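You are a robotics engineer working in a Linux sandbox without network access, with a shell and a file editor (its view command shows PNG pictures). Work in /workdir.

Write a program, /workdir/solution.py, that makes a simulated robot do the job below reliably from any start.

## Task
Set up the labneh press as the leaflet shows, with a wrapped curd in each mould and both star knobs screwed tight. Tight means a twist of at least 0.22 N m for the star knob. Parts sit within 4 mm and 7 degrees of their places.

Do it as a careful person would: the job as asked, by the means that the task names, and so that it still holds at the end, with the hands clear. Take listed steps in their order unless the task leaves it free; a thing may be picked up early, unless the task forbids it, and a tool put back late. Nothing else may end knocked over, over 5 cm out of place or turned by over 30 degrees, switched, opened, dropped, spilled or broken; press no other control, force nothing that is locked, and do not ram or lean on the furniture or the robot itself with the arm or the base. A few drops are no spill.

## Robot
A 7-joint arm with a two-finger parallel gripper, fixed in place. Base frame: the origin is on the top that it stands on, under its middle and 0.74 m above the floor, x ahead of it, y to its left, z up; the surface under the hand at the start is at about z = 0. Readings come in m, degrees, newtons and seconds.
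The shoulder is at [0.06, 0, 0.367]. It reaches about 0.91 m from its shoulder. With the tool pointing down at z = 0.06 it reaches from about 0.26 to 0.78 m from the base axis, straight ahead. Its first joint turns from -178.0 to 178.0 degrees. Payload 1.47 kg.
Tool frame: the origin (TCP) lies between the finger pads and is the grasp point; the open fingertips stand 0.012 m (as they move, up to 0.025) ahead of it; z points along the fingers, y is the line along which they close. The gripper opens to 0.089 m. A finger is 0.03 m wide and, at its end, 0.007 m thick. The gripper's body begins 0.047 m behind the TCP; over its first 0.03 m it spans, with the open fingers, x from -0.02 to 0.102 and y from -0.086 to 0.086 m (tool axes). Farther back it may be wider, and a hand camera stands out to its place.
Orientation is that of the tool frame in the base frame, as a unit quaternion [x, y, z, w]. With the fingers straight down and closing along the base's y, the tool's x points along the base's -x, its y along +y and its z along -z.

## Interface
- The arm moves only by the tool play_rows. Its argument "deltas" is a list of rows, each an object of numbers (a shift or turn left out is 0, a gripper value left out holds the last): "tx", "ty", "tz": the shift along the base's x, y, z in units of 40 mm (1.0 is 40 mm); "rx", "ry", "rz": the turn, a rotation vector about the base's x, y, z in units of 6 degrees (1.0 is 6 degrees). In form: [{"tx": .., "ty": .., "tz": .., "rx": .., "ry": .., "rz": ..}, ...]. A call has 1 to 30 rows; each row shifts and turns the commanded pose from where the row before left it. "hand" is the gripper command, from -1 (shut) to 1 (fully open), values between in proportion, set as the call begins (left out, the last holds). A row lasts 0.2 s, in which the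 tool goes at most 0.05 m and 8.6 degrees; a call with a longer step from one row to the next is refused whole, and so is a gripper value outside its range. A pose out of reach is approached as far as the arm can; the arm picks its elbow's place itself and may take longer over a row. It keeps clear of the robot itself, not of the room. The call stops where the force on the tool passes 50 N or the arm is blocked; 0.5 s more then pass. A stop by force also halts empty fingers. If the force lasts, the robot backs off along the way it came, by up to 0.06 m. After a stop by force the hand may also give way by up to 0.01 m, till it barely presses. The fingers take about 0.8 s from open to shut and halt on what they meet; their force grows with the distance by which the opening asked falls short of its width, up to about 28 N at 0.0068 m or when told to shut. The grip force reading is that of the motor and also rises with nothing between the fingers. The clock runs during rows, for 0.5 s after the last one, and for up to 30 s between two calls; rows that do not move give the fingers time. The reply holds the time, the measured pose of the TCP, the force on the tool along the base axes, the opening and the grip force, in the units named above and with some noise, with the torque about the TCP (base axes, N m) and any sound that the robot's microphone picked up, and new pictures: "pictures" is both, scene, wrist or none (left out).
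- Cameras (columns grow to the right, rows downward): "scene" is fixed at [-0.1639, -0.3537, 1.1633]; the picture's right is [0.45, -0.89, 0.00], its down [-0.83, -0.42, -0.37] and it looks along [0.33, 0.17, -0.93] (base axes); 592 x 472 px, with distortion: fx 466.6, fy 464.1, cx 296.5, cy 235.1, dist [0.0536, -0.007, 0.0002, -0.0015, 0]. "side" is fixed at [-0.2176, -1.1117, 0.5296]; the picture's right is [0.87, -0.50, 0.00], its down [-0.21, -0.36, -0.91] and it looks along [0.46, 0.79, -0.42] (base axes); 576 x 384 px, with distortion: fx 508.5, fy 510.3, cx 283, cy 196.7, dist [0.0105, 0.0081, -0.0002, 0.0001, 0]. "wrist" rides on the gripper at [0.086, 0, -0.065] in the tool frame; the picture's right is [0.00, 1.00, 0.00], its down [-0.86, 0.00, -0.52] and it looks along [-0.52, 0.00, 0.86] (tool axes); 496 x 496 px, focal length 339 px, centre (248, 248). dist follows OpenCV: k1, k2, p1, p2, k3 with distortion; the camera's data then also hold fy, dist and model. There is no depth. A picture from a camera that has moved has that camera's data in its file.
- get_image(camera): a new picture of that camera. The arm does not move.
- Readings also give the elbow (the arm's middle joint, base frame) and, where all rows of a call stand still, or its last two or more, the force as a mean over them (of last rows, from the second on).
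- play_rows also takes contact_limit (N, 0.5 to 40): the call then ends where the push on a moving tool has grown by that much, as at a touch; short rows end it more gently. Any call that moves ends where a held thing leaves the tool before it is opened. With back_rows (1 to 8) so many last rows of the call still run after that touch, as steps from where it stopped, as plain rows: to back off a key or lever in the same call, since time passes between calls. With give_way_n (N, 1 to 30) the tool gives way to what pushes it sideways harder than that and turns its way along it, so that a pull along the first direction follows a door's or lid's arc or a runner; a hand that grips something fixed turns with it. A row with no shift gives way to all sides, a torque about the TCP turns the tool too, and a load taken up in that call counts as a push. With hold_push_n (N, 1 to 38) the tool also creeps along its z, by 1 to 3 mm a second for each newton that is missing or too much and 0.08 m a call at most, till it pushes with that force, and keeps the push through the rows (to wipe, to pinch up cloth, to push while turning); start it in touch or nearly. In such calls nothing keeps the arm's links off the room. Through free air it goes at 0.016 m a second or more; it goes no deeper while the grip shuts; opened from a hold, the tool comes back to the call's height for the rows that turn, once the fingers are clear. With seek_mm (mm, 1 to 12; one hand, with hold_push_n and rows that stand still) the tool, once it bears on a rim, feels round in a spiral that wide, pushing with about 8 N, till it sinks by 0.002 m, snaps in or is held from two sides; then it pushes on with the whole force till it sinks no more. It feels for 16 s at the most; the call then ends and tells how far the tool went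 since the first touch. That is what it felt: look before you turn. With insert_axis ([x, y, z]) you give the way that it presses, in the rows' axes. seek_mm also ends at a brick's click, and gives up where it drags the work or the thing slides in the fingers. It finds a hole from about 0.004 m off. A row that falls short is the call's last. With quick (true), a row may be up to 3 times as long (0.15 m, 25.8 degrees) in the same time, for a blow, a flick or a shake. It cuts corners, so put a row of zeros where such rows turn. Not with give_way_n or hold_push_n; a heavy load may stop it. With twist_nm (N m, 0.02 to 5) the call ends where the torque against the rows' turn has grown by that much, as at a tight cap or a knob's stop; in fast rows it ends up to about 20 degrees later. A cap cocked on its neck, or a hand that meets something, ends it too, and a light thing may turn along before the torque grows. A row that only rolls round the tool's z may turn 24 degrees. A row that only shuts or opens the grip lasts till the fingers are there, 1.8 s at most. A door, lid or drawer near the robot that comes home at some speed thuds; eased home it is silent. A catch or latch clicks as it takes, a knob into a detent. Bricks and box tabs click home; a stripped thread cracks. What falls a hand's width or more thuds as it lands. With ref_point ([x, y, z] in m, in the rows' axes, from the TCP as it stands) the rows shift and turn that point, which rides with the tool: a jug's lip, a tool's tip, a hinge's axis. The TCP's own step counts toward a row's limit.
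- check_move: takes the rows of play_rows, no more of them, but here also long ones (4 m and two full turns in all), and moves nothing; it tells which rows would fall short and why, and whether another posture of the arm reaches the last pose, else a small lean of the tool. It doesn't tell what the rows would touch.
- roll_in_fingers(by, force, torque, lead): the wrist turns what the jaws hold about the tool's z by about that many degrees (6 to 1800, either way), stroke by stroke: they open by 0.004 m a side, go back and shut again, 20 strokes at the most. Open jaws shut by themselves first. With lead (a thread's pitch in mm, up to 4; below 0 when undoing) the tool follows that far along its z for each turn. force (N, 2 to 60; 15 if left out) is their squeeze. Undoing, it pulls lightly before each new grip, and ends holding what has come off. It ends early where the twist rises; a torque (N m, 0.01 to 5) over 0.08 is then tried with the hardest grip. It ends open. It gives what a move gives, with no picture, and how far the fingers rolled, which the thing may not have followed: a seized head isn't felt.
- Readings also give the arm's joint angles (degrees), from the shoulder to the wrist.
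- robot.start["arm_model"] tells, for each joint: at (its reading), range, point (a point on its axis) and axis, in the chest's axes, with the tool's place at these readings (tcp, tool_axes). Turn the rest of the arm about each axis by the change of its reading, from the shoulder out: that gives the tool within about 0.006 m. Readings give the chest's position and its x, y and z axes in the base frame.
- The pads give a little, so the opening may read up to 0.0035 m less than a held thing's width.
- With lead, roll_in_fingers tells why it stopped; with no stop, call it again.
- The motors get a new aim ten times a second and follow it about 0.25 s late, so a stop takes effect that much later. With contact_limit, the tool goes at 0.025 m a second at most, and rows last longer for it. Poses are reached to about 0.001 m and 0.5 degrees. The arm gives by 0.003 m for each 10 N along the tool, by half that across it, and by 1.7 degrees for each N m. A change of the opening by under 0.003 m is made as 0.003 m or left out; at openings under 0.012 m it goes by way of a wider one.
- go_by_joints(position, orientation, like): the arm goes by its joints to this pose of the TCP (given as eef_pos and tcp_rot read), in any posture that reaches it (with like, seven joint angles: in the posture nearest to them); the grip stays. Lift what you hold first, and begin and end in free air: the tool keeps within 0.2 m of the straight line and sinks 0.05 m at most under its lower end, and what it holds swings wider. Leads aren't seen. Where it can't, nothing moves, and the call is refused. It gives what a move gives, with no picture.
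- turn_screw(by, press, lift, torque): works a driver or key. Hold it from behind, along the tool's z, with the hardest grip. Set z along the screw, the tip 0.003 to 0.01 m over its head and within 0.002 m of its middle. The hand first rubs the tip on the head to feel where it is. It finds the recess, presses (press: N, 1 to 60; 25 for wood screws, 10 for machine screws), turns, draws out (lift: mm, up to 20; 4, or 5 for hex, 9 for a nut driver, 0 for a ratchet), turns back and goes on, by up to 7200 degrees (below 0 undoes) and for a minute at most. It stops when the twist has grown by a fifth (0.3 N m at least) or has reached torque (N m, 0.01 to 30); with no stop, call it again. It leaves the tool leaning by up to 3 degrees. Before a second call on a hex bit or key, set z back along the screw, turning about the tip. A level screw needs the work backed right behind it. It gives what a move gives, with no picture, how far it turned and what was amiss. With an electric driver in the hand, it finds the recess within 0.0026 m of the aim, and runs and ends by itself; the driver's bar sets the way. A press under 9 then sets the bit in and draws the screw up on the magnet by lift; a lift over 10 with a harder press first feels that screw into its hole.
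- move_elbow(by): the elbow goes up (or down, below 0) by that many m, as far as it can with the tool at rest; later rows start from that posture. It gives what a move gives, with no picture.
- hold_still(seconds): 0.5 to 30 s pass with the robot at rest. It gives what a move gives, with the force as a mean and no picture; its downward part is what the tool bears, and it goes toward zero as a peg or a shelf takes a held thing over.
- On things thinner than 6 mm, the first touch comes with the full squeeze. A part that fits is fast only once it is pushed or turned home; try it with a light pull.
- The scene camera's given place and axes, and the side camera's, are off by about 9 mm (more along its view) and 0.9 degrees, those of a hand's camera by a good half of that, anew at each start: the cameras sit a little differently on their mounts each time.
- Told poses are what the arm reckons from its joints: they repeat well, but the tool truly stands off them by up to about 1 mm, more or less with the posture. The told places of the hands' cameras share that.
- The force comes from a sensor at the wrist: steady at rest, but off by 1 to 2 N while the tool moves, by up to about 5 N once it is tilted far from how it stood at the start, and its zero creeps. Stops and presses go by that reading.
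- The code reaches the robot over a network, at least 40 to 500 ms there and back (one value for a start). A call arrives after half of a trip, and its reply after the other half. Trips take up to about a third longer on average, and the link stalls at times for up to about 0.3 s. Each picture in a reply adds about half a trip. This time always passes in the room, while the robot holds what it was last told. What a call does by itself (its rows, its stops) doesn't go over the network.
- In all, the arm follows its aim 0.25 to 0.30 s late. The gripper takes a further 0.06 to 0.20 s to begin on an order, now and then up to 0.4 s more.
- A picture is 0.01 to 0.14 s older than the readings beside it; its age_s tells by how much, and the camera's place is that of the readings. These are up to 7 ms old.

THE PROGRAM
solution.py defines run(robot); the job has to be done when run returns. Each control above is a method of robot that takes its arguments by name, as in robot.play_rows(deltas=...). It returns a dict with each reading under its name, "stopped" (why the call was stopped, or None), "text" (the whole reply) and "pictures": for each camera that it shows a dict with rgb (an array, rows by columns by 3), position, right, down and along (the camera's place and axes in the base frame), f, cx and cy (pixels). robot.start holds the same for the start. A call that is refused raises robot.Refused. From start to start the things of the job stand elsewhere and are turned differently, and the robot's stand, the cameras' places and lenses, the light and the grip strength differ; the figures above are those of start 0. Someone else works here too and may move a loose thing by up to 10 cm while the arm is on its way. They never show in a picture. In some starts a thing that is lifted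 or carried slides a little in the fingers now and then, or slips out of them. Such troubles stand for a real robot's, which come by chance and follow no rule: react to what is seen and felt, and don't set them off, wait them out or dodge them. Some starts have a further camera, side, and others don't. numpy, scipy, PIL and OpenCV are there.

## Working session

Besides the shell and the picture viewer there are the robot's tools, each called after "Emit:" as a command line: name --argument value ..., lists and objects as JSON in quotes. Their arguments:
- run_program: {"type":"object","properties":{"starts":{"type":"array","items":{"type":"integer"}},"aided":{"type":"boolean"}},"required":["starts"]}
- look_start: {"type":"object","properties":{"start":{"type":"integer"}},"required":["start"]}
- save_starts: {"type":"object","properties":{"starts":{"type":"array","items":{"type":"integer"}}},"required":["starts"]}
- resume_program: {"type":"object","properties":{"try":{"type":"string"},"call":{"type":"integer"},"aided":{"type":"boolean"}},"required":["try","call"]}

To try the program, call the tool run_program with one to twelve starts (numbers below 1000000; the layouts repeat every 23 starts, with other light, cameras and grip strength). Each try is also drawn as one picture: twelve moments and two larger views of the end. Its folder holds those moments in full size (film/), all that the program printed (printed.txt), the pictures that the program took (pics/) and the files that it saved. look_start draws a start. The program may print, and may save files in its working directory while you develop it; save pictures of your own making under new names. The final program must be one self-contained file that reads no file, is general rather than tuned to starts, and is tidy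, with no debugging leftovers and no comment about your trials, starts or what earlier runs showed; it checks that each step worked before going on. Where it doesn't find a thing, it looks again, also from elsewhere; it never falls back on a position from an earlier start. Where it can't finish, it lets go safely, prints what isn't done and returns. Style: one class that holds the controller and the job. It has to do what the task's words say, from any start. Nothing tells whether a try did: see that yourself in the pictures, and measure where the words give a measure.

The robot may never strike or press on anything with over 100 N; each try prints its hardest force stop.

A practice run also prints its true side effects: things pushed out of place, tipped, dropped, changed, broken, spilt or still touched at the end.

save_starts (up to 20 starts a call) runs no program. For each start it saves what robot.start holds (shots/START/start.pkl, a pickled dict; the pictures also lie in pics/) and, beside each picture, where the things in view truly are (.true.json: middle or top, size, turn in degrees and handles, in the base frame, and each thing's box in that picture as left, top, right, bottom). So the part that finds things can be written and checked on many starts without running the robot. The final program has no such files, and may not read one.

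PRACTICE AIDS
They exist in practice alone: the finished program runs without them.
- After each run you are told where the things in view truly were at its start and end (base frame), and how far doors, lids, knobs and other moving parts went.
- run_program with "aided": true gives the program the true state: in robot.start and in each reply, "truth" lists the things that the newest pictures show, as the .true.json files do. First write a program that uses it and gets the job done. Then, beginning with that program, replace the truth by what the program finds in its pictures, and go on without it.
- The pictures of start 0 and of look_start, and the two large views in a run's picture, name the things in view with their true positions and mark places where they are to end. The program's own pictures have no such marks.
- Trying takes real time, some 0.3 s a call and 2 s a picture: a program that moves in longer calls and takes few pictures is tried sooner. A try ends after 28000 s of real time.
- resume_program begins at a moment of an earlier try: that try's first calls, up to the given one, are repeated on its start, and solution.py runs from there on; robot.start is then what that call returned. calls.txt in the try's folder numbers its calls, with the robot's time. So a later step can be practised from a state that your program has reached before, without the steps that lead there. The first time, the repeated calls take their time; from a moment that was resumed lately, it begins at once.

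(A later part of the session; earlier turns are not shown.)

View /workdir/pics/a.png

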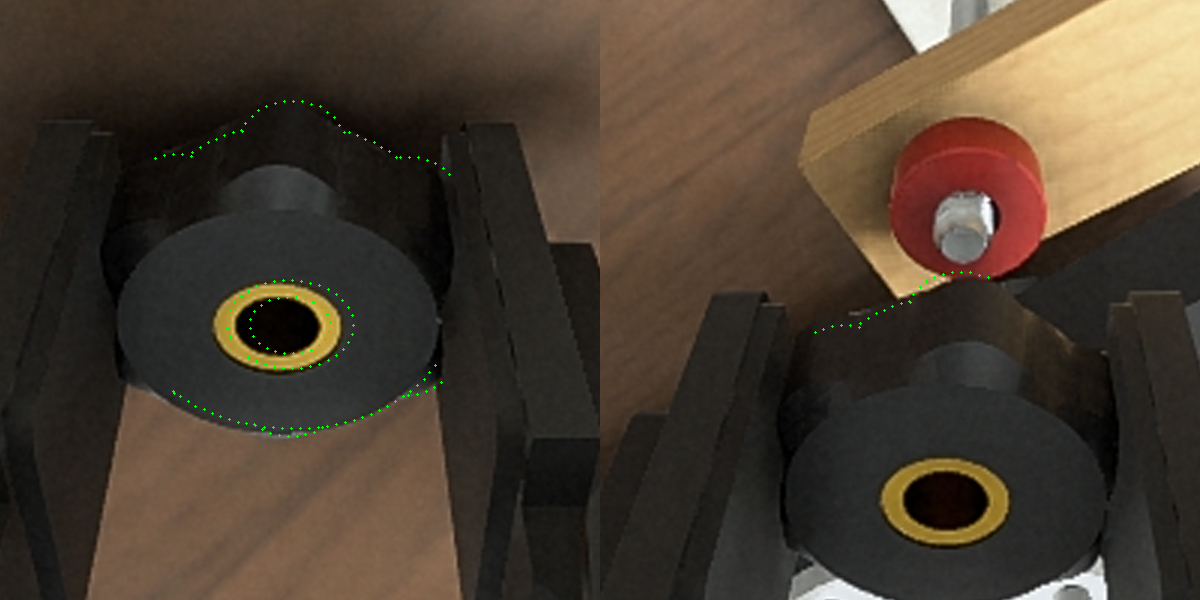

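```bash
cd /workdir && cat build.sh && wc -l p1.py p2.py p3.py p4.py
```

```text
#!/bin/bash
# usage: build.sh [extra files appended after the final program]; with none, the debug lines are stripped
cd /workdir
if [ $# -eq 0 ]; then python3 strip.py > solution.py; else cat p1_geo.py p2_see.py p3_move.py p4_job.py "$@" > solution.py; fi
python3 -m py_compile solution.py
0 totalwc: p1.py: No such file or directory
wc: p2.py: No such file or directory
wc: p3.py: No such file or directory
wc: p4.py: No such file or directory
```

```bash
cd /workdir && cat p1.py
```

```text
cat: p1.py: No such file or directory
```

```bash
cd /workdir && cat p2.py
```

```text
cat: p2.py: No such file or directory
```

```bash
cd /workdir && cat p3.py
```

```text
cat: p3.py: No such file or directory
```

```bash
cd /workdir && cat p1_geo.py
```

```text
"""Sets up the labneh press in the leaflet's order: tray, moulds, curds, plungers, bar, collars, star knobs.

Things are found in the wrist camera's pictures by colour and measured by fitting their known
outlines to the edges there. Poses are 4 x 4 matrices in the base frame, in metres and degrees;
a thing's own frame has its origin in the middle of its underside.
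"""
from contextlib import suppress
from functools import lru_cache
from itertools import cycle, islice, product
from types import SimpleNamespace

import cv2
import numpy as np
from scipy.ndimage import map_coordinates
from scipy.spatial import ConvexHull
from scipy.spatial.transform import Rotation


def frame(place=(0, 0, 0), turn=(0, 0, 0)):
    """The pose with this origin and this rotation vector."""
    pose = np.eye(4)
    pose[:3, :3] = Rotation.from_rotvec(np.array(turn, float), degrees=True).as_matrix()
    pose[:3, 3] = place
    return pose


def shifted(pose, shift):
    return frame(shift) @ pose


def apply(pose, points):
    return np.asarray(points) @ pose[:3, :3].T + pose[:3, 3]


def turn_between(first, second):
    return Rotation.from_matrix(second[:3, :3] @ first[:3, :3].T).as_rotvec(degrees=True)


def distance(first, second):
    return np.linalg.norm(first[:3, 3] - second[:3, 3])


def yaw_of(pose):
    return np.degrees(np.arctan2(pose[1, 0] - pose[0, 1], pose[0, 0] + pose[1, 1]))


def tilt_of(pose):
    return np.degrees(np.arccos(np.clip(pose[2, 2], -1, 1)))


def wrap(angle, period=360):
    return (angle + period / 2) % period - period / 2


def ring(radius, z, x=0.0, y=0.0, count=40):
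    angles = np.arange(count) * 2 * np.pi / count
    return np.c_[x + radius * np.cos(angles), y + radius * np.sin(angles), np.full(count, z)]


def oblong(length, width, z, corner=0.0003):
    points = ring(corner, z, count=16) @ frame(turn=(0, 0, 11.25))[:3, :3].T
    points[:, :2] += np.sign(points[:, :2]) * [length / 2 - corner, width / 2 - corner]
    return points


def block(xs, ys, zs):
    return np.array(list(product(xs, ys, zs)), float)


def solid(*layers):
    """The convex body round these points: its corners and its faces (normal, offset)."""
    corners = np.concatenate(layers)
    faces = ConvexHull(corners).equations
    return SimpleNamespace(corners=corners, faces=faces[np.unique(faces.round(5), axis=0, return_index=True)[1]])


def rounded(radius, low, high, bevel, x=0.0, y=0.0, count=40):
    """A cylinder with bevelled edges."""
    layers = ((radius - bevel, low), (radius, low + bevel), (radius, high - bevel), (radius - bevel, high))
    return solid(*(ring(r, z, x, y, count) for r, z in layers))


def skin(body, step):
    """Points about a step apart all over a convex body."""
    low, high = body.corners.min(0), body.corners.max(0)
    points = block(*(np.linspace(a, b, int((b - a) / step) + 2) for a, b in zip(low, high)))
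    for _ in range(3):
        beyond = points @ body.faces[:, :3].T + body.faces[:, 3]
        depth = beyond.max(1)
        points = points - body.faces[beyond.argmax(1), :3] * np.maximum(depth, 0)[:, None]
    return points[depth > -0.5 * step]


def shape(colours, solids, rims=(), period=None, hollow=False, rests=(), reversible=False):
    """A kind of thing.

    Rims are sharp edges seen from above; period is the turn that leaves it the same; rests are
    the tilts at which it may lie after a fall; a reversible one may stand on either end.
    """
    corners = np.concatenate([body.corners for body in solids])
    return SimpleNamespace(colours=colours, solids=solids, rims=rims, period=period, hollow=hollow, corners=corners,
                           rests=rests, reversible=reversible,
                           height=corners[:, 2].max(), radius=np.hypot(*corners[:, :2].T).max(),
                           skin=np.concatenate([skin(body, 0.008 + np.ptp(corners) / 50) for body in solids]))


HIDDEN, WOOD, DARK, LIGHT, TAN, RED = range(6)

SLAB_TOP = 0.024
ROD_X, ROD_TOP = 0.1, 0.145
SEAT_X, TRAY_WALL_Y, FLOOR = 0.038, 0.0415, 0.004
BAR_Z, COLLAR_Z, KNOB_Z, KNOB_ON_Z = 0.106, 0.124, 0.134, 0.142

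SHAPES = {
    "base": shape((LIGHT,), [
        solid(oblong(0.247, 0.127, 0, 0.002), oblong(0.25, 0.13, 0.0015, 0.003),
              oblong(0.25, 0.13, SLAB_TOP - 0.0015, 0.003), oblong(0.247, 0.127, SLAB_TOP, 0.002)),
        *(rounded(0.004, SLAB_TOP, ROD_TOP, 0.001, x, count=16) for x in (-ROD_X, ROD_X))], period=180),
    "tray": shape((LIGHT, DARK), [solid(oblong(0.156, 0.081, 0, 0.008), oblong(0.16, 0.085, 0.003, 0.01),
                                        oblong(0.16, 0.085, 0.02, 0.01))],
                  [oblong(0.1568, 0.0818, 0.0206, 0.0085),
                   *(ring(radius, 0.01, x) for radius in (0.0308, 0.034) for x in (-SEAT_X, SEAT_X))],
                  period=180, hollow=True),
    "mould": shape((LIGHT, DARK), [rounded(0.029, 0, 0.056, 0.0002)], [ring(0.027, 0.056)], hollow=True,
                   rests=(90, 180)),
    "curd": shape((LIGHT,), [rounded(0.0242, 0, 0.04, 0.0025)], rests=(90,), reversible=True),
    "plunger": shape((TAN,), [rounded(0.025, 0, 0.008, 0.0007), rounded(0.01, 0.0075, 0.034, 0.0006, count=24)],
                     rests=(120, 180)),
    "bar": shape((TAN,), [solid(block((-0.12, 0.12), (-0.015, 0.015), (0, 0.018)))],
                 [ring(0.0047, 0.018, x, count=20) for x in (-ROD_X, ROD_X)], period=180, reversible=True),
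    "collar": shape((RED,), [rounded(0.011, 0, 0.01, 0.0003)], [ring(0.0045, 0.01, count=24)],
                    rests=(90,), reversible=True),
    "knob": shape((DARK,), [rounded(0.0162, 0.0095, 0.022, 0.0002), rounded(0.009, 0, 0.01, 0.0002, count=16),
                            *(rounded(0.0055, 0.0095, 0.021, 0.0008, x, y, 16) for x, y, _ in ring(0.014, 0, count=6))],
                  [ring(0.0064, 0.022, count=24), ring(0.0041, 0.022, count=24)], period=60, rests=(45, 90, 180)),
    "slate": shape((DARK,), [solid(oblong(0.15, 0.085, 0, 0.002), oblong(0.15, 0.085, 0.008, 0.002))], period=180),
    "leaflet": shape((LIGHT, DARK), [solid(block((-0.21, 0.21), (-0.0965, 0.0965), (0,)),
                                           block((-0.21, 0.21), (0.05,), (0.265,)))], period=360),
}
COUNTS = dict(base=1, leaflet=1, tray=1, bar=1, slate=1, mould=2, curd=2, plunger=2, collar=2, knob=2)

STAND = [solid(block((-0.13, 0.14), (-0.125, 0.225), (0.068, 0.1))), rounded(0.105, 0, 0.07, 0.001, count=16),
         rounded(0.06, 0.1, 0.43, 0.001, 0.06, count=16)]
CAMERA = frame((0.086, 0, -0.0645), (0, -31.1, 0)) @ frame(turn=(0, 0, 90))
DOWN = frame(turn=(180, 0, 0))
OPEN = 0.089


def tip_lead(gap):
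    """How far the fingertips, which swing on links, stand ahead of the TCP at this opening."""
    return np.sqrt(0.055 ** 2 - (gap / 2 - 0.009) ** 2) - 0.0295


@lru_cache(maxsize=None)
def hand_model(gap_mm):
    """The fingers as bodies, and points all over the hand with the room each needs, in the tool frame."""
    half, tip = gap_mm / 2000, tip_lead(gap_mm / 1000)
    width = (-0.015, 0.015)
    pieces = [block(width, (half, half + 0.0072), (tip - 0.018, tip)),
              block(width, (half, half + 0.011), (tip - 0.04, tip - 0.018)),
              np.r_[block((-0.017, 0.017), (half, half + 0.016), (tip - 0.04, tip - 0.052)),
                    block((-0.018, 0.018), (half / 2, 0.06 + 0.58 * half), (-0.06, -0.1))]]
    fingers = [solid(piece * [1, side, 1]) for piece in pieces for side in (1, -1)]
    parts = [(skin(finger, 0.007), 0.0) for finger in fingers]
    parts += [(skin(solid(block((-0.02, 0.102), (-0.024, 0.024), (-0.047, -0.095))), 0.011), 0.004),
              (skin(rounded(0.043, -0.29, -0.077, 0.001, count=12), 0.016), 0.008)]
    return SimpleNamespace(fingers=fingers, points=np.concatenate([points for points, _ in parts]),
                           room=np.concatenate([np.full(len(points), room) for points, room in parts]))


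SHOULDER = np.array([0.06, 0, 0.367])
ROOM = 0.015


def from_polar(key):
    """The tool's pose for: radius and bearing from the first joint, height, spin, sideways and inward lean."""
    radius, bearing, z, spin, side, inward = key
    return (frame((SHOULDER[0], 0, 0), (0, 0, bearing)) @ frame((radius, 0, z), (side, inward, 0))
            @ frame(turn=(0, 0, spin)) @ DOWN)


def to_polar(pose):
    x, y, z = pose[:3, 3]
    bearing = np.degrees(np.arctan2(y, x - SHOULDER[0]))
    local = frame(turn=(0, 0, -bearing)) @ pose @ DOWN
    hinge = np.cross((0, 0, 1), local[:3, 2])
    lean = hinge * tilt_of(local) / (np.linalg.norm(hinge) + 1e-12)
    return np.array([np.hypot(x - SHOULDER[0], y), bearing, z, yaw_of(frame(turn=-lean) @ local), *lean[:2]])


def line(start, end, step, turn_step=6.0):
    """Poses along the straight way from one pose to another, without the first."""
    turn = turn_between(start, end)
    count = int(max(distance(start, end) / step, np.linalg.norm(turn) / turn_step)) + 1
    return [frame(start[:3, 3] + (end - start)[:3, 3] * share, turn * share) @ shifted(start, -start[:3, 3])
            for share in np.arange(1, count + 1) / count]


def arc(first, second, step=0.035, turn_step=7.0):
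    """Poses along the way round the first joint from one polar key to another, without the first."""
    change = second - first
    length = np.linalg.norm([change[0], change[2], np.radians(change[1]) * max(first[0], second[0])])
    turn = max(abs(change[1] + change[3]), abs(change[1]), abs(change[3])) + np.hypot(*change[4:])
    count = int(max(length / step, turn / turn_step)) + 1
    return [from_polar(first + change * share) for share in np.arange(1, count + 1) / count]


def wrist_of(tool):
    """Where the sixth joint lies, offset from the tool's axis toward the shoulder."""
    place = apply(tool, (0, 0, -0.247))
    inward = SHOULDER - place
    inward -= tool[:3, 2] * (inward @ tool[:3, 2])
    return place + 0.076 * inward / np.linalg.norm(inward)


def handling(width, tip, yaws, rise, play, spot=(0, 0), drop=0.0, spare=0.02, waist=None):
    """How a kind of part is handled.

    It is taken where it is width wide, by fingers that come with room to spare, at one of these yaws,
    with their tips this high on it and at this spot from its middle. It clears its seat when it is
    rise above it, counts as seated within play of it, and is let go drop above it. When it has
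    fallen over it is taken by its waist, given as a height and a width.
    """
    return SimpleNamespace(width=width, tip=tip, yaws=yaws, rise=rise, play=play, spot=spot, drop=drop,
                           spare=spare, waist=waist)


ALL_ROUND = range(0, 360, 15)
PARTS = {
    "tray": handling(0.003, 0.0105, (0, 180), 0.012, 0.0025, spot=(0, TRAY_WALL_Y), spare=0.013),
    "mould": handling(0.058, 0.03, ALL_ROUND, 0.018, 0.0035, waist=(0.028, 0.058)),
    "curd": handling(0.0485, 0.024, ALL_ROUND, 0.052, 0.004, drop=0.03, waist=(0.02, 0.0485)),
    "plunger": handling(0.02, 0.016, ALL_ROUND, 0.012, 0.004, waist=(0.004, 0.05)),
    "bar": handling(0.03, 0.003, (0, 180), ROD_TOP - BAR_Z, 0.004, spot=(0.02, 0)),
    "collar": handling(0.022, 0.002, ALL_ROUND, ROD_TOP - COLLAR_Z, 0.003, waist=(0.005, 0.022)),
    "knob": handling(0.0355, 0.006, range(0, 360, 60), ROD_TOP - KNOB_ON_Z, 0.0015, waist=(0.015, 0.037)),
}
LEAN_RANGE = (-30, 60)
CURD_GRIP = 1.8
PITCH = 0.00125
TWIST = 0.34

SURVEY = ([(0.485, bearing, 0.4, 0, 0, -36) for bearing in (80, 35, -10, -55, -100)]
          + [(0.33, bearing, 0.33, 0, 0, -10) for bearing in (-90, -35, 10, 60)])
ELBOW_UP = (0, -38, 0, 158, 0, 60, 0)
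WRIST_OVER = ((90, -32, -70, 136, 145, -62, -137), (-90, -32, 70, 136, -145, -62, 137))


def new_thing(kind, pose):
    return SimpleNamespace(kind=kind, form=SHAPES[kind], pose=pose, quality=1.0, placed=False, unsure=False,
                           troubles=0, cramped=0)


class Trouble(Exception):
    """A step did not go as it should, and is worth another try."""


class Failure(Exception):
    """The job cannot be finished."""


class LabnehPress:
    """The controller and the job."""

    def __init__(self, robot):
        self.robot = robot
        self.arm = SimpleNamespace(**{name: np.array(value) for name, value in robot.start["arm_model"].items()})
        self.mount = CAMERA.copy()
        self.wood_tone = np.array([0.26, 0.23, 4.5])
        self.things, self.room, self.held = [], [], None
        self.read(robot.start)
```

```bash
cd /workdir && cat p2_see.py
```

```text
    # ------------------------------------------------------------------ pictures

    def digest(self, picture, place, gap):
        """A wrist picture with the tool's pose, its edges and a colour class for each pixel."""
        tool = np.eye(4)
        axes = Rotation.from_matrix(np.c_[picture["right"], picture["down"], picture["along"]]).as_matrix()
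        tool[:3, :3], tool[:3, 3] = axes @ CAMERA[:3, :3].T, place
        image = cv2.GaussianBlur(picture["rgb"].astype(np.float32), (0, 0), 0.7)
        view = SimpleNamespace(tool=tool, gap=gap, image=image, focal=picture["f"],
                               centre=np.array([picture["cx"], picture["cy"]]) - 0.5)
        logs = np.log(cv2.GaussianBlur(image, (0, 0), 0.7) + 4)
        tone = np.dstack([logs[..., 0] - logs[..., 1], logs[..., 1] - logs[..., 2], logs.mean(2)])
        red, yellow = tone[..., 0], tone[..., 1]
        brown = (red > 0.14) & (red < 0.5) & (yellow > 0.03) & (yellow < red + 0.06)
        if brown.mean() > 0.04:
            self.wood_tone = np.median(tone[brown], axis=0)
        red, yellow, light = np.moveaxis(tone - self.wood_tone, 2, 0)
        view.classes = np.select([red - yellow > 0.2, (yellow - red > 0.11) & (yellow > 0), red > -0.14, light > 0.28],
                                 [RED, TAN, WOOD, LIGHT], DARK).astype(np.uint8)
        bodies = [apply(tool, finger.corners) for finger in hand_model(round(gap * 1000)).fingers]
        hidden = np.zeros_like(view.classes)
        for corners in bodies + [STAND[0].corners]:
            self.paint(hidden, view, corners)
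        view.classes[cv2.dilate(hidden, np.ones((7, 7), np.uint8)) > 0] = HIDDEN
        across, down = (cv2.Sobel(image, cv2.CV_32F, dx, 1 - dx) / 8 for dx in (1, 0))
        tensor = np.dstack([(across * across).sum(2), (across * down).sum(2), (down * down).sum(2)])
        view.tensor = cv2.GaussianBlur(tensor, (0, 0), 1.0)
        return view

    def project(self, view, points):
        camera = view.tool @ self.mount
        local = (points - camera[:3, 3]) @ camera[:3, :3]
        return local[..., :2] / np.maximum(local[..., 2:], 0.01) * view.focal + view.centre

    def paint(self, mask, view, corners):
        """Marks the part of the picture that a convex body covers."""
        pixels = np.clip(self.project(view, corners), -5000, 5000).astype(np.int32)
        cv2.fillConvexPoly(mask, cv2.convexHull(pixels), 1)

    @staticmethod
    def classes_at(view, pixels):
        pixels = np.clip(pixels, -9, 9999).astype(np.float32)
        return cv2.remap(view.classes, pixels[..., 0], pixels[..., 1], cv2.INTER_NEAREST, borderValue=HIDDEN)

    # ------------------------------------------------------------------ outlines

    def outline(self, thing, pose, view, others=()):
        """Visible points of a thing's silhouette and rims, in its own frame, with their normals in the picture."""
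        form = thing.form
        eye = (view.tool @ self.mount)[:3, 3]
        loops = [body.corners[cv2.convexHull(self.project(view, apply(pose, body.corners)).astype(np.float32),
                                             returnPoints=False)[:, 0]] for body in form.solids]
        if (eye - apply(pose, (0, 0, form.height))) @ pose[:3, 2] > 0:
            loops += form.rims
        points, normals, owners = [], [], []
        for index, loop in enumerate(loops):
            loop = np.r_[loop, loop[:1]]
            pixels = self.project(view, apply(pose, loop))
            steps = np.diff(pixels, axis=0)
            run = np.r_[0, np.cumsum(np.linalg.norm(steps, axis=1) + 1e-9)]
            marks = np.linspace(0, run[-1], int(np.clip(run[-1] / 3, 12, 260)), endpoint=False) + 0.01
            legs = np.searchsorted(run, marks).clip(1, len(steps)) - 1
            points.append(np.stack([np.interp(marks, run, loop[:, k]) for k in range(3)], 1))
            normals.append(steps[legs, ::-1] * [1, -1] / np.diff(run)[legs, None])
            owners.append(np.full(len(marks), index))
        points, normals, owners = map(np.concatenate, (points, normals, owners))
        world = apply(pose, points)
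        seen = self.classes_at(view, self.project(view, world)[None])[0] != HIDDEN
        for index, body in enumerate(form.solids):
            seen &= (owners == index) | ~self.blocks(body, form.hollow, pose, world, eye)
        for other in others:
            for body in other.form.solids:
                seen &= ~self.blocks(body, other.form.hollow, other.pose, world, eye)
        return points[seen], normals[seen], seen.mean()

    @staticmethod
    def blocks(body, hollow, pose, points, eye):
        """Which of the points a convex body hides from the eye. A hollow one is open at the top."""
        back = np.linalg.inv(pose)
        near = apply(back, points) @ body.faces[:, :3].T + body.faces[:, 3] + 0.0002
        far = apply(back, eye) @ body.faces[:, :3].T + body.faces[:, 3]
        crossing = near / np.where(abs(near - far) < 1e-9, 1e-9, near - far)
        enter = np.where(far < near, crossing, 0).max(1).clip(0)
        leave = np.where(far > near, crossing, 1)
        through_top = hollow & (enter == 0) & (body.faces[leave.argmin(1), 2] > 0.6)
        return (enter < leave.min(1).clip(max=1)) & ~through_top

    @staticmethod
    def nudged(pose, pivot, axes, step):
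        """The pose shifted and turned about a pivot by a step given along these axes."""
        return frame(pivot + axes @ step[:3], axes @ step[3:]) @ shifted(pose, -pivot)

    def sweep(self, thing, pose, views, ranges, axes=np.eye(3), others=()):
        """Of the poses on a grid of steps round this one, the one that lies best on edges, and how well."""
        steps = np.array(list(product(*ranges)), float)
        pivot = apply(pose, (0, 0, thing.form.height / 2))
        turns = Rotation.from_rotvec(steps[:, 3:] @ axes.T, degrees=True).as_matrix()
        scores, count = np.zeros(len(steps)), 1
        for view in views:
            points, normals, _ = self.outline(thing, pose, view, others)
            if len(points) < 10:
                continue
            every = len(points) // 150 + 1
            arms, (nx, ny) = apply(pose, points[::every]) - pivot, normals[::every].T
            moved = arms @ turns.transpose(0, 2, 1) + (pivot + steps[:, :3] @ axes.T)[:, None]
            pixels = np.clip(self.project(view, moved), -9, 9999).astype(np.float32)
            tensor = cv2.remap(view.tensor, pixels[..., 0], pixels[..., 1], cv2.INTER_LINEAR)
            strength = np.sqrt((tensor * np.c_[nx * nx, 2 * nx * ny, ny * ny]).sum(2).clip(0))
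            scores += (strength / (strength + 10)).sum(1)
            count += len(arms)
        size = (abs(steps) / (abs(steps).max(0) + 1e-9)).max(1)
        best = np.argmax(scores * (1 - 0.04 * size) - 1e-6 * size)
        return self.nudged(pose, pivot, axes, steps[best]), scores[best] / count

    @staticmethod
    def find_edges(view, pixels, normals, reach):
        """How far along each normal the nearest clear edge lies, and whether there is one."""
        offsets = np.arange(-reach - 1, reach + 1.01, 0.5)
        lines = pixels[:, None] + offsets[:, None] * normals[:, None]
        colours = np.dstack([map_coordinates(view.image[..., k], [lines[..., 1], lines[..., 0]], order=1,
                                             mode="nearest") for k in range(3)])
        slope = np.linalg.norm(colours[:, 2:] - colours[:, :-2], axis=2)
        before, at, after = slope[:, :-2], slope[:, 1:-1], slope[:, 2:]
        offsets = offsets[2:-2]
        merit = np.where((at >= before) & (at > after) & (at > 6), at / (1 + (offsets / reach) ** 2), 0)
        best = np.arange(len(pixels)), merit.argmax(1)
        bend = np.minimum(before[best] - 2 * at[best] + after[best], -1e-6)
        return offsets[best[1]] + 0.25 * (before[best] - after[best]) / bend, merit[best] > 0

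    def fit(self, thing, pose, views, spread, axes=np.eye(3), others=(), reaches=(4, 3, 2, 2), calibrate=False):
        """Draws a thing's outline onto the edges. Returns the pose and the share of the outline that lies on one.

        spread says how far the pose may be off, along and about the axes. With calibrate, the
        camera's place on the hand is fitted as well.
        """
        spread = np.r_[spread, np.array([0.006] * 3 + [0.8] * 3) * calibrate] + 1e-8
        total, support = np.zeros(12), 0.0
        for reach in reaches:
            pivot = apply(pose, (0, 0, thing.form.height / 2))
            slopes, errors, count = [], [], 0
            for view in views:
                points, normals, _ = self.outline(thing, pose, view, others)
                if len(points) < 10:
                    continue
                count += len(points)
                world, camera = apply(pose, points), view.tool @ self.mount
                offsets, found = self.find_edges(view, self.project(view, world), normals, reach)
                local = (world - camera[:3, 3]) @ camera[:3, :3]
                pull = np.c_[normals, -(normals * local[:, :2]).sum(1) / local[:, 2]] * view.focal / local[:, 2:]
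                push = pull @ camera[:3, :3].T
                slopes.append(np.c_[push @ axes, np.radians(np.cross(world - pivot, push) @ axes),
                                    -pull, -np.radians(np.cross(local, pull))][found])
                errors.append(offsets[found])
            if sum(map(len, errors)) < 10:
                return pose, 0.0
            slopes, errors = np.concatenate(slopes) * spread, np.concatenate(errors)
            step = np.zeros(12)
            for scale in (reach, reach / 2, reach / 4, reach / 4):
                weighted = slopes.T * 0.3 / (1 + ((errors - slopes @ step) / scale) ** 2)
                step = np.linalg.solve(weighted @ slopes + np.eye(12), weighted @ errors - total)
            support = np.sum(abs(errors - slopes @ step) < 1.0) / count
            total += step
            step = step * spread
            pose = self.nudged(pose, pivot, axes, step[:6])
            self.mount = self.mount @ frame(step[6:9], step[9:])
        return pose, support

    def colour_match(self, thing, pose, views, others=()):
        """The share of the thing's silhouette that has its colour, and how much of that colour lies round it."""
        form, inside, around = thing.form, [], []
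        for view in views:
            mask, hidden = np.zeros_like(view.classes), (view.classes == HIDDEN).astype(np.uint8)
            for body in form.solids:
                self.paint(mask, view, apply(pose, body.corners))
            for other in others:
                if other.pose[2, 3] > pose[2, 3] + 0.001:
                    for body in other.form.solids:
                        self.paint(hidden, view, apply(other.pose, body.corners))
            band = cv2.dilate(mask, np.ones((11, 11), np.uint8)) - cv2.dilate(mask, np.ones((5, 5), np.uint8))
            for pixels, region in ((inside, mask), (around, band)):
                pixels.append(np.isin(view.classes[(region > 0) & (hidden == 0)], form.colours))
        return tuple(np.concatenate(pixels).sum() / (sum(map(len, pixels)) + 1) for pixels in (inside, around))

    # ------------------------------------------------------------------ finding things

    def top_map(self, views, z, cell, middle, span):
        """For each cell of a level grid, how many views see each colour class there."""
        ticks = np.arange(-span, span, cell)
        xs, ys = np.meshgrid(middle[0] + ticks, middle[1] + ticks)
        grid = np.dstack([xs, ys, np.full_like(xs, z)])
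        votes = np.zeros((*xs.shape, 6), np.float32)
        for view in views:
            votes += np.eye(6, dtype=np.float32)[self.classes_at(view, self.project(view, grid))]
        votes[..., HIDDEN] = 0
        return grid, votes / np.maximum(votes.sum(2, keepdims=True), 1)

    def find_table(self, views):
        """The corners of the wooden top."""
        grid, votes = self.top_map(views, 0, 0.005, (0.3, 0), 0.95)
        wood = cv2.morphologyEx((votes[..., WOOD] > 0.3).astype(np.uint8), cv2.MORPH_OPEN, np.ones((5, 5), np.uint8))
        _, labels, stats, _ = cv2.connectedComponentsWithStats(wood)
        points = grid[labels == 1 + stats[1:, cv2.CC_STAT_AREA].argmax()][:, :2].astype(np.float32)
        self.table = cv2.approxPolyDP(cv2.convexHull(points), 0.012, True)[:, 0]

    def inset(self, place):
        """How far a place lies within the table's edge."""
        return cv2.pointPolygonTest(self.table, (float(place[0]), float(place[1])), True)

    def blobs(self, kind, views, middle, span):
        """Poses at which a patch of the kind's colour and size stands out from what lies round it."""
        form = SHAPES[kind]
        body = form.solids[0]
        cell = float(np.clip(form.radius / 14, 0.002, 0.008))
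        z = 0 if kind == "leaflet" else body.corners[:, 2].mean()
        grid, votes = self.top_map(views, z, cell, middle, span)
        colour, known = votes[..., list(form.colours)].sum(2), votes.sum(2)
        half, rim = int(form.radius / cell) + 8, 9
        yaws = np.arange(0, 180, 6) if form.radius > 0.05 else [0]
        scores = []
        for yaw in yaws:
            inner = np.zeros((2 * half + 1,) * 2, np.float32)
            corners = apply(frame(turn=(0, 0, yaw)), body.corners)[:, :2] / cell + half
            cv2.fillConvexPoly(inner, cv2.convexHull(corners.round().astype(np.int32)), 1)
            outer = cv2.dilate(inner, cv2.getStructuringElement(cv2.MORPH_ELLIPSE, (rim + 4,) * 2))
            outer -= cv2.dilate(inner, np.ones((3, 3), np.uint8))
            shares = [cv2.filter2D(colour, -1, k) / np.maximum(cv2.filter2D(known, -1, k), 0.6 * k.sum())
                      for k in (inner, outer)]
            scores.append(shares[0] - shares[1])
        score, turn = np.max(scores, axis=0), np.argmax(scores, axis=0)
        peaks = np.argwhere((score > 0.25) & (score >= cv2.dilate(score, np.ones((half,) * 2, np.uint8))))
        peaks = sorted(map(tuple, peaks), key=lambda peak: -score[peak])
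        margin = -0.03 if kind == "leaflet" else 0.005
        return [frame((*grid[peak][:2], 0), (0, 0, yaws[turn[peak]])) for peak in peaks
                if self.inset(grid[peak]) > margin][:8]

    def neighbours(self, thing):
        """The things that may hide part of this one."""
        if self.held:
            self.held.pose = self.tool @ self.held.in_hand
        return [other for other in self.things if other is not thing and other.kind not in ("leaflet", "slate")
                and distance(other.pose, thing.pose) < 0.08 + other.form.radius + thing.form.radius]

    def measure(self, thing, views, slack=0.008):
        """Measures a thing that is near its believed pose. Returns the pose and a quality from 0 to 1."""
        form, pose, others = thing.form, thing.pose, self.neighbours(thing)
        views = [view for view in views if self.outline(thing, pose, view, others)[2] > 0.12]
        if not views:
            return pose, 0.0
        shifts = np.linspace(-slack, slack, 17)
        yaws = np.arange(-4, 4.1, 1) if form.radius > 0.05 else [0]
        starts = [pose @ frame(turn=(0, 0, yaw)) for yaw in (range(-30, 30, 10) if form.period == 60 else [0])]
        pose = max((self.sweep(thing, start, views, (shifts, shifts, [0], [0], [0], yaws), others=others)
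                    for start in starts), key=lambda swept: swept[1])[0]
        return self.rate(thing, pose, views, (0.005, 0.005, 0, 0, 0, 5 * bool(form.period)), others)

    def rate(self, thing, pose, views, spread, others, axes=np.eye(3)):
        """The fitted pose, and a quality from how its outline and colour agree with the views."""
        pose, support = self.fit(thing, pose, views, spread, axes, others)
        inside, around = self.colour_match(thing, pose, views, others)
        on_wood = apply(pose, thing.form.corners)[:, 2].min() < 0.015 and thing.kind != "leaflet"
        return pose, support * inside * (1 - around * on_wood)

    @staticmethod
    def attitudes(thing):
        """The ways in which a thing may be turned when it stands, leans on another or has fallen over."""
        form, yaw = thing.form, yaw_of(thing.pose)
        for tilt in (0, *((7, 14) if form.radius > 0.05 else (14, 28)), *form.rests):
            count = 1 + int(14 * abs(np.sin(np.radians(tilt))) ** 0.5)
            for heading in np.arange(count) * 360 / count:
                for spin in range(0, 60, 15) if form.period == 60 else [yaw - heading]:
                    yield frame(turn=(0, 0, heading)) @ frame(turn=(0, tilt, 0)) @ frame(turn=(0, 0, spin))

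    def measure_askew(self, thing, views):
        """Measures a thing that may lie higher or lower than believed, in any attitude."""
        form, others = thing.form, self.neighbours(thing)
        middle, steps = frame((0, 0, form.height / 2)), np.linspace(-0.012, 0.012, 9)
        place = frame((thing.pose @ middle)[:3, 3])
        swept = sorted((self.sweep(thing, place @ attitude @ np.linalg.inv(middle), views,
                                   (steps, steps, steps, [0], [0], [0]), others=others)
                        for attitude in self.attitudes(thing)), key=lambda result: -result[1])
        spread, rated = (0.004, 0.004, 0.004, 10, 10, 10 * bool(form.period)), []
        for pose, _ in swept[:8]:
            pose = self.fit(thing, pose, views, spread, pose[:3, :3], others, (6, 5, 4))[0]
            rated.append(self.rate(thing, pose, views, spread, others, pose[:3, :3]))
        pose, quality = max(rated, key=lambda result: result[1])
        if form.reversible and tilt_of(pose) > 90:
            pose = self.reverse(pose, form)
        propped = any(self.overlaps(thing, other, 0.003) for other in self.things if other is not thing)
        if tilt_of(pose) < (3.5 if propped else 15):
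            pose = frame((pose @ middle)[:3, 3], (0, 0, yaw_of(pose))) @ np.linalg.inv(middle)
        low = apply(pose, form.corners)[:, 2].min()
        return shifted(pose, (0, 0, -low * (low < 0.004 or not propped and low < 0.02))), quality

    @staticmethod
    def reverse(pose, form):
        """The same place, with the thing's other end taken as its top."""
        return pose @ frame((0, 0, form.height)) @ DOWN

    def detect(self, kinds, views, middle=(0.3, 0), span=0.9, slack=0.008):
        """Things of these kinds that the views show standing on the table, the surest first."""
        found = []
        for kind in kinds:
            for pose in self.blobs(kind, views, middle, span):
                if kind == "leaflet" and pose[:2, 1] @ pose[:2, 3] < 0:
                    pose = pose @ frame(turn=(0, 0, 180))
                thing = new_thing(kind, pose)
                if not self.taken(thing):
                    thing.pose, thing.quality = self.measure(thing, views, 0.024 if kind == "leaflet" else slack)
                    found.append(thing)
        return sorted(found, key=lambda thing: -thing.quality)

    @staticmethod
    def overlaps(first, second, margin=0.0):
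        """Whether either thing's middle lies over the other, or with a margin, whether they come that near."""
        def depth(over, under):
            footprint = cv2.convexHull(apply(under.pose, under.form.corners)[:, :2].astype(np.float32))
            inside = cv2.pointPolygonTest(footprint, tuple(map(float, over.pose[:2, 3])), True)
            return inside + (margin and margin + min(over.form.radius, 0.03))
        return max(depth(first, second), depth(second, first)) > 0

    def taken(self, thing):
        """Whether a thing would stand where a known one does."""
        return any(self.overlaps(thing, other) for other in self.things if {thing.kind, other.kind} != {"slate", "curd"})

    def all_of(self, kind):
        return [thing for thing in self.things if thing.kind == kind]

    def take_stock(self, kinds, views, **where):
        """Adds what the views show of these kinds to the known things."""
        for thing in self.detect([kind for kind in kinds if len(self.all_of(kind)) < COUNTS[kind]], views, **where):
            if thing.quality > 0.2 and len(self.all_of(thing.kind)) < COUNTS[thing.kind] and not self.taken(thing):
                self.things.append(thing)
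```

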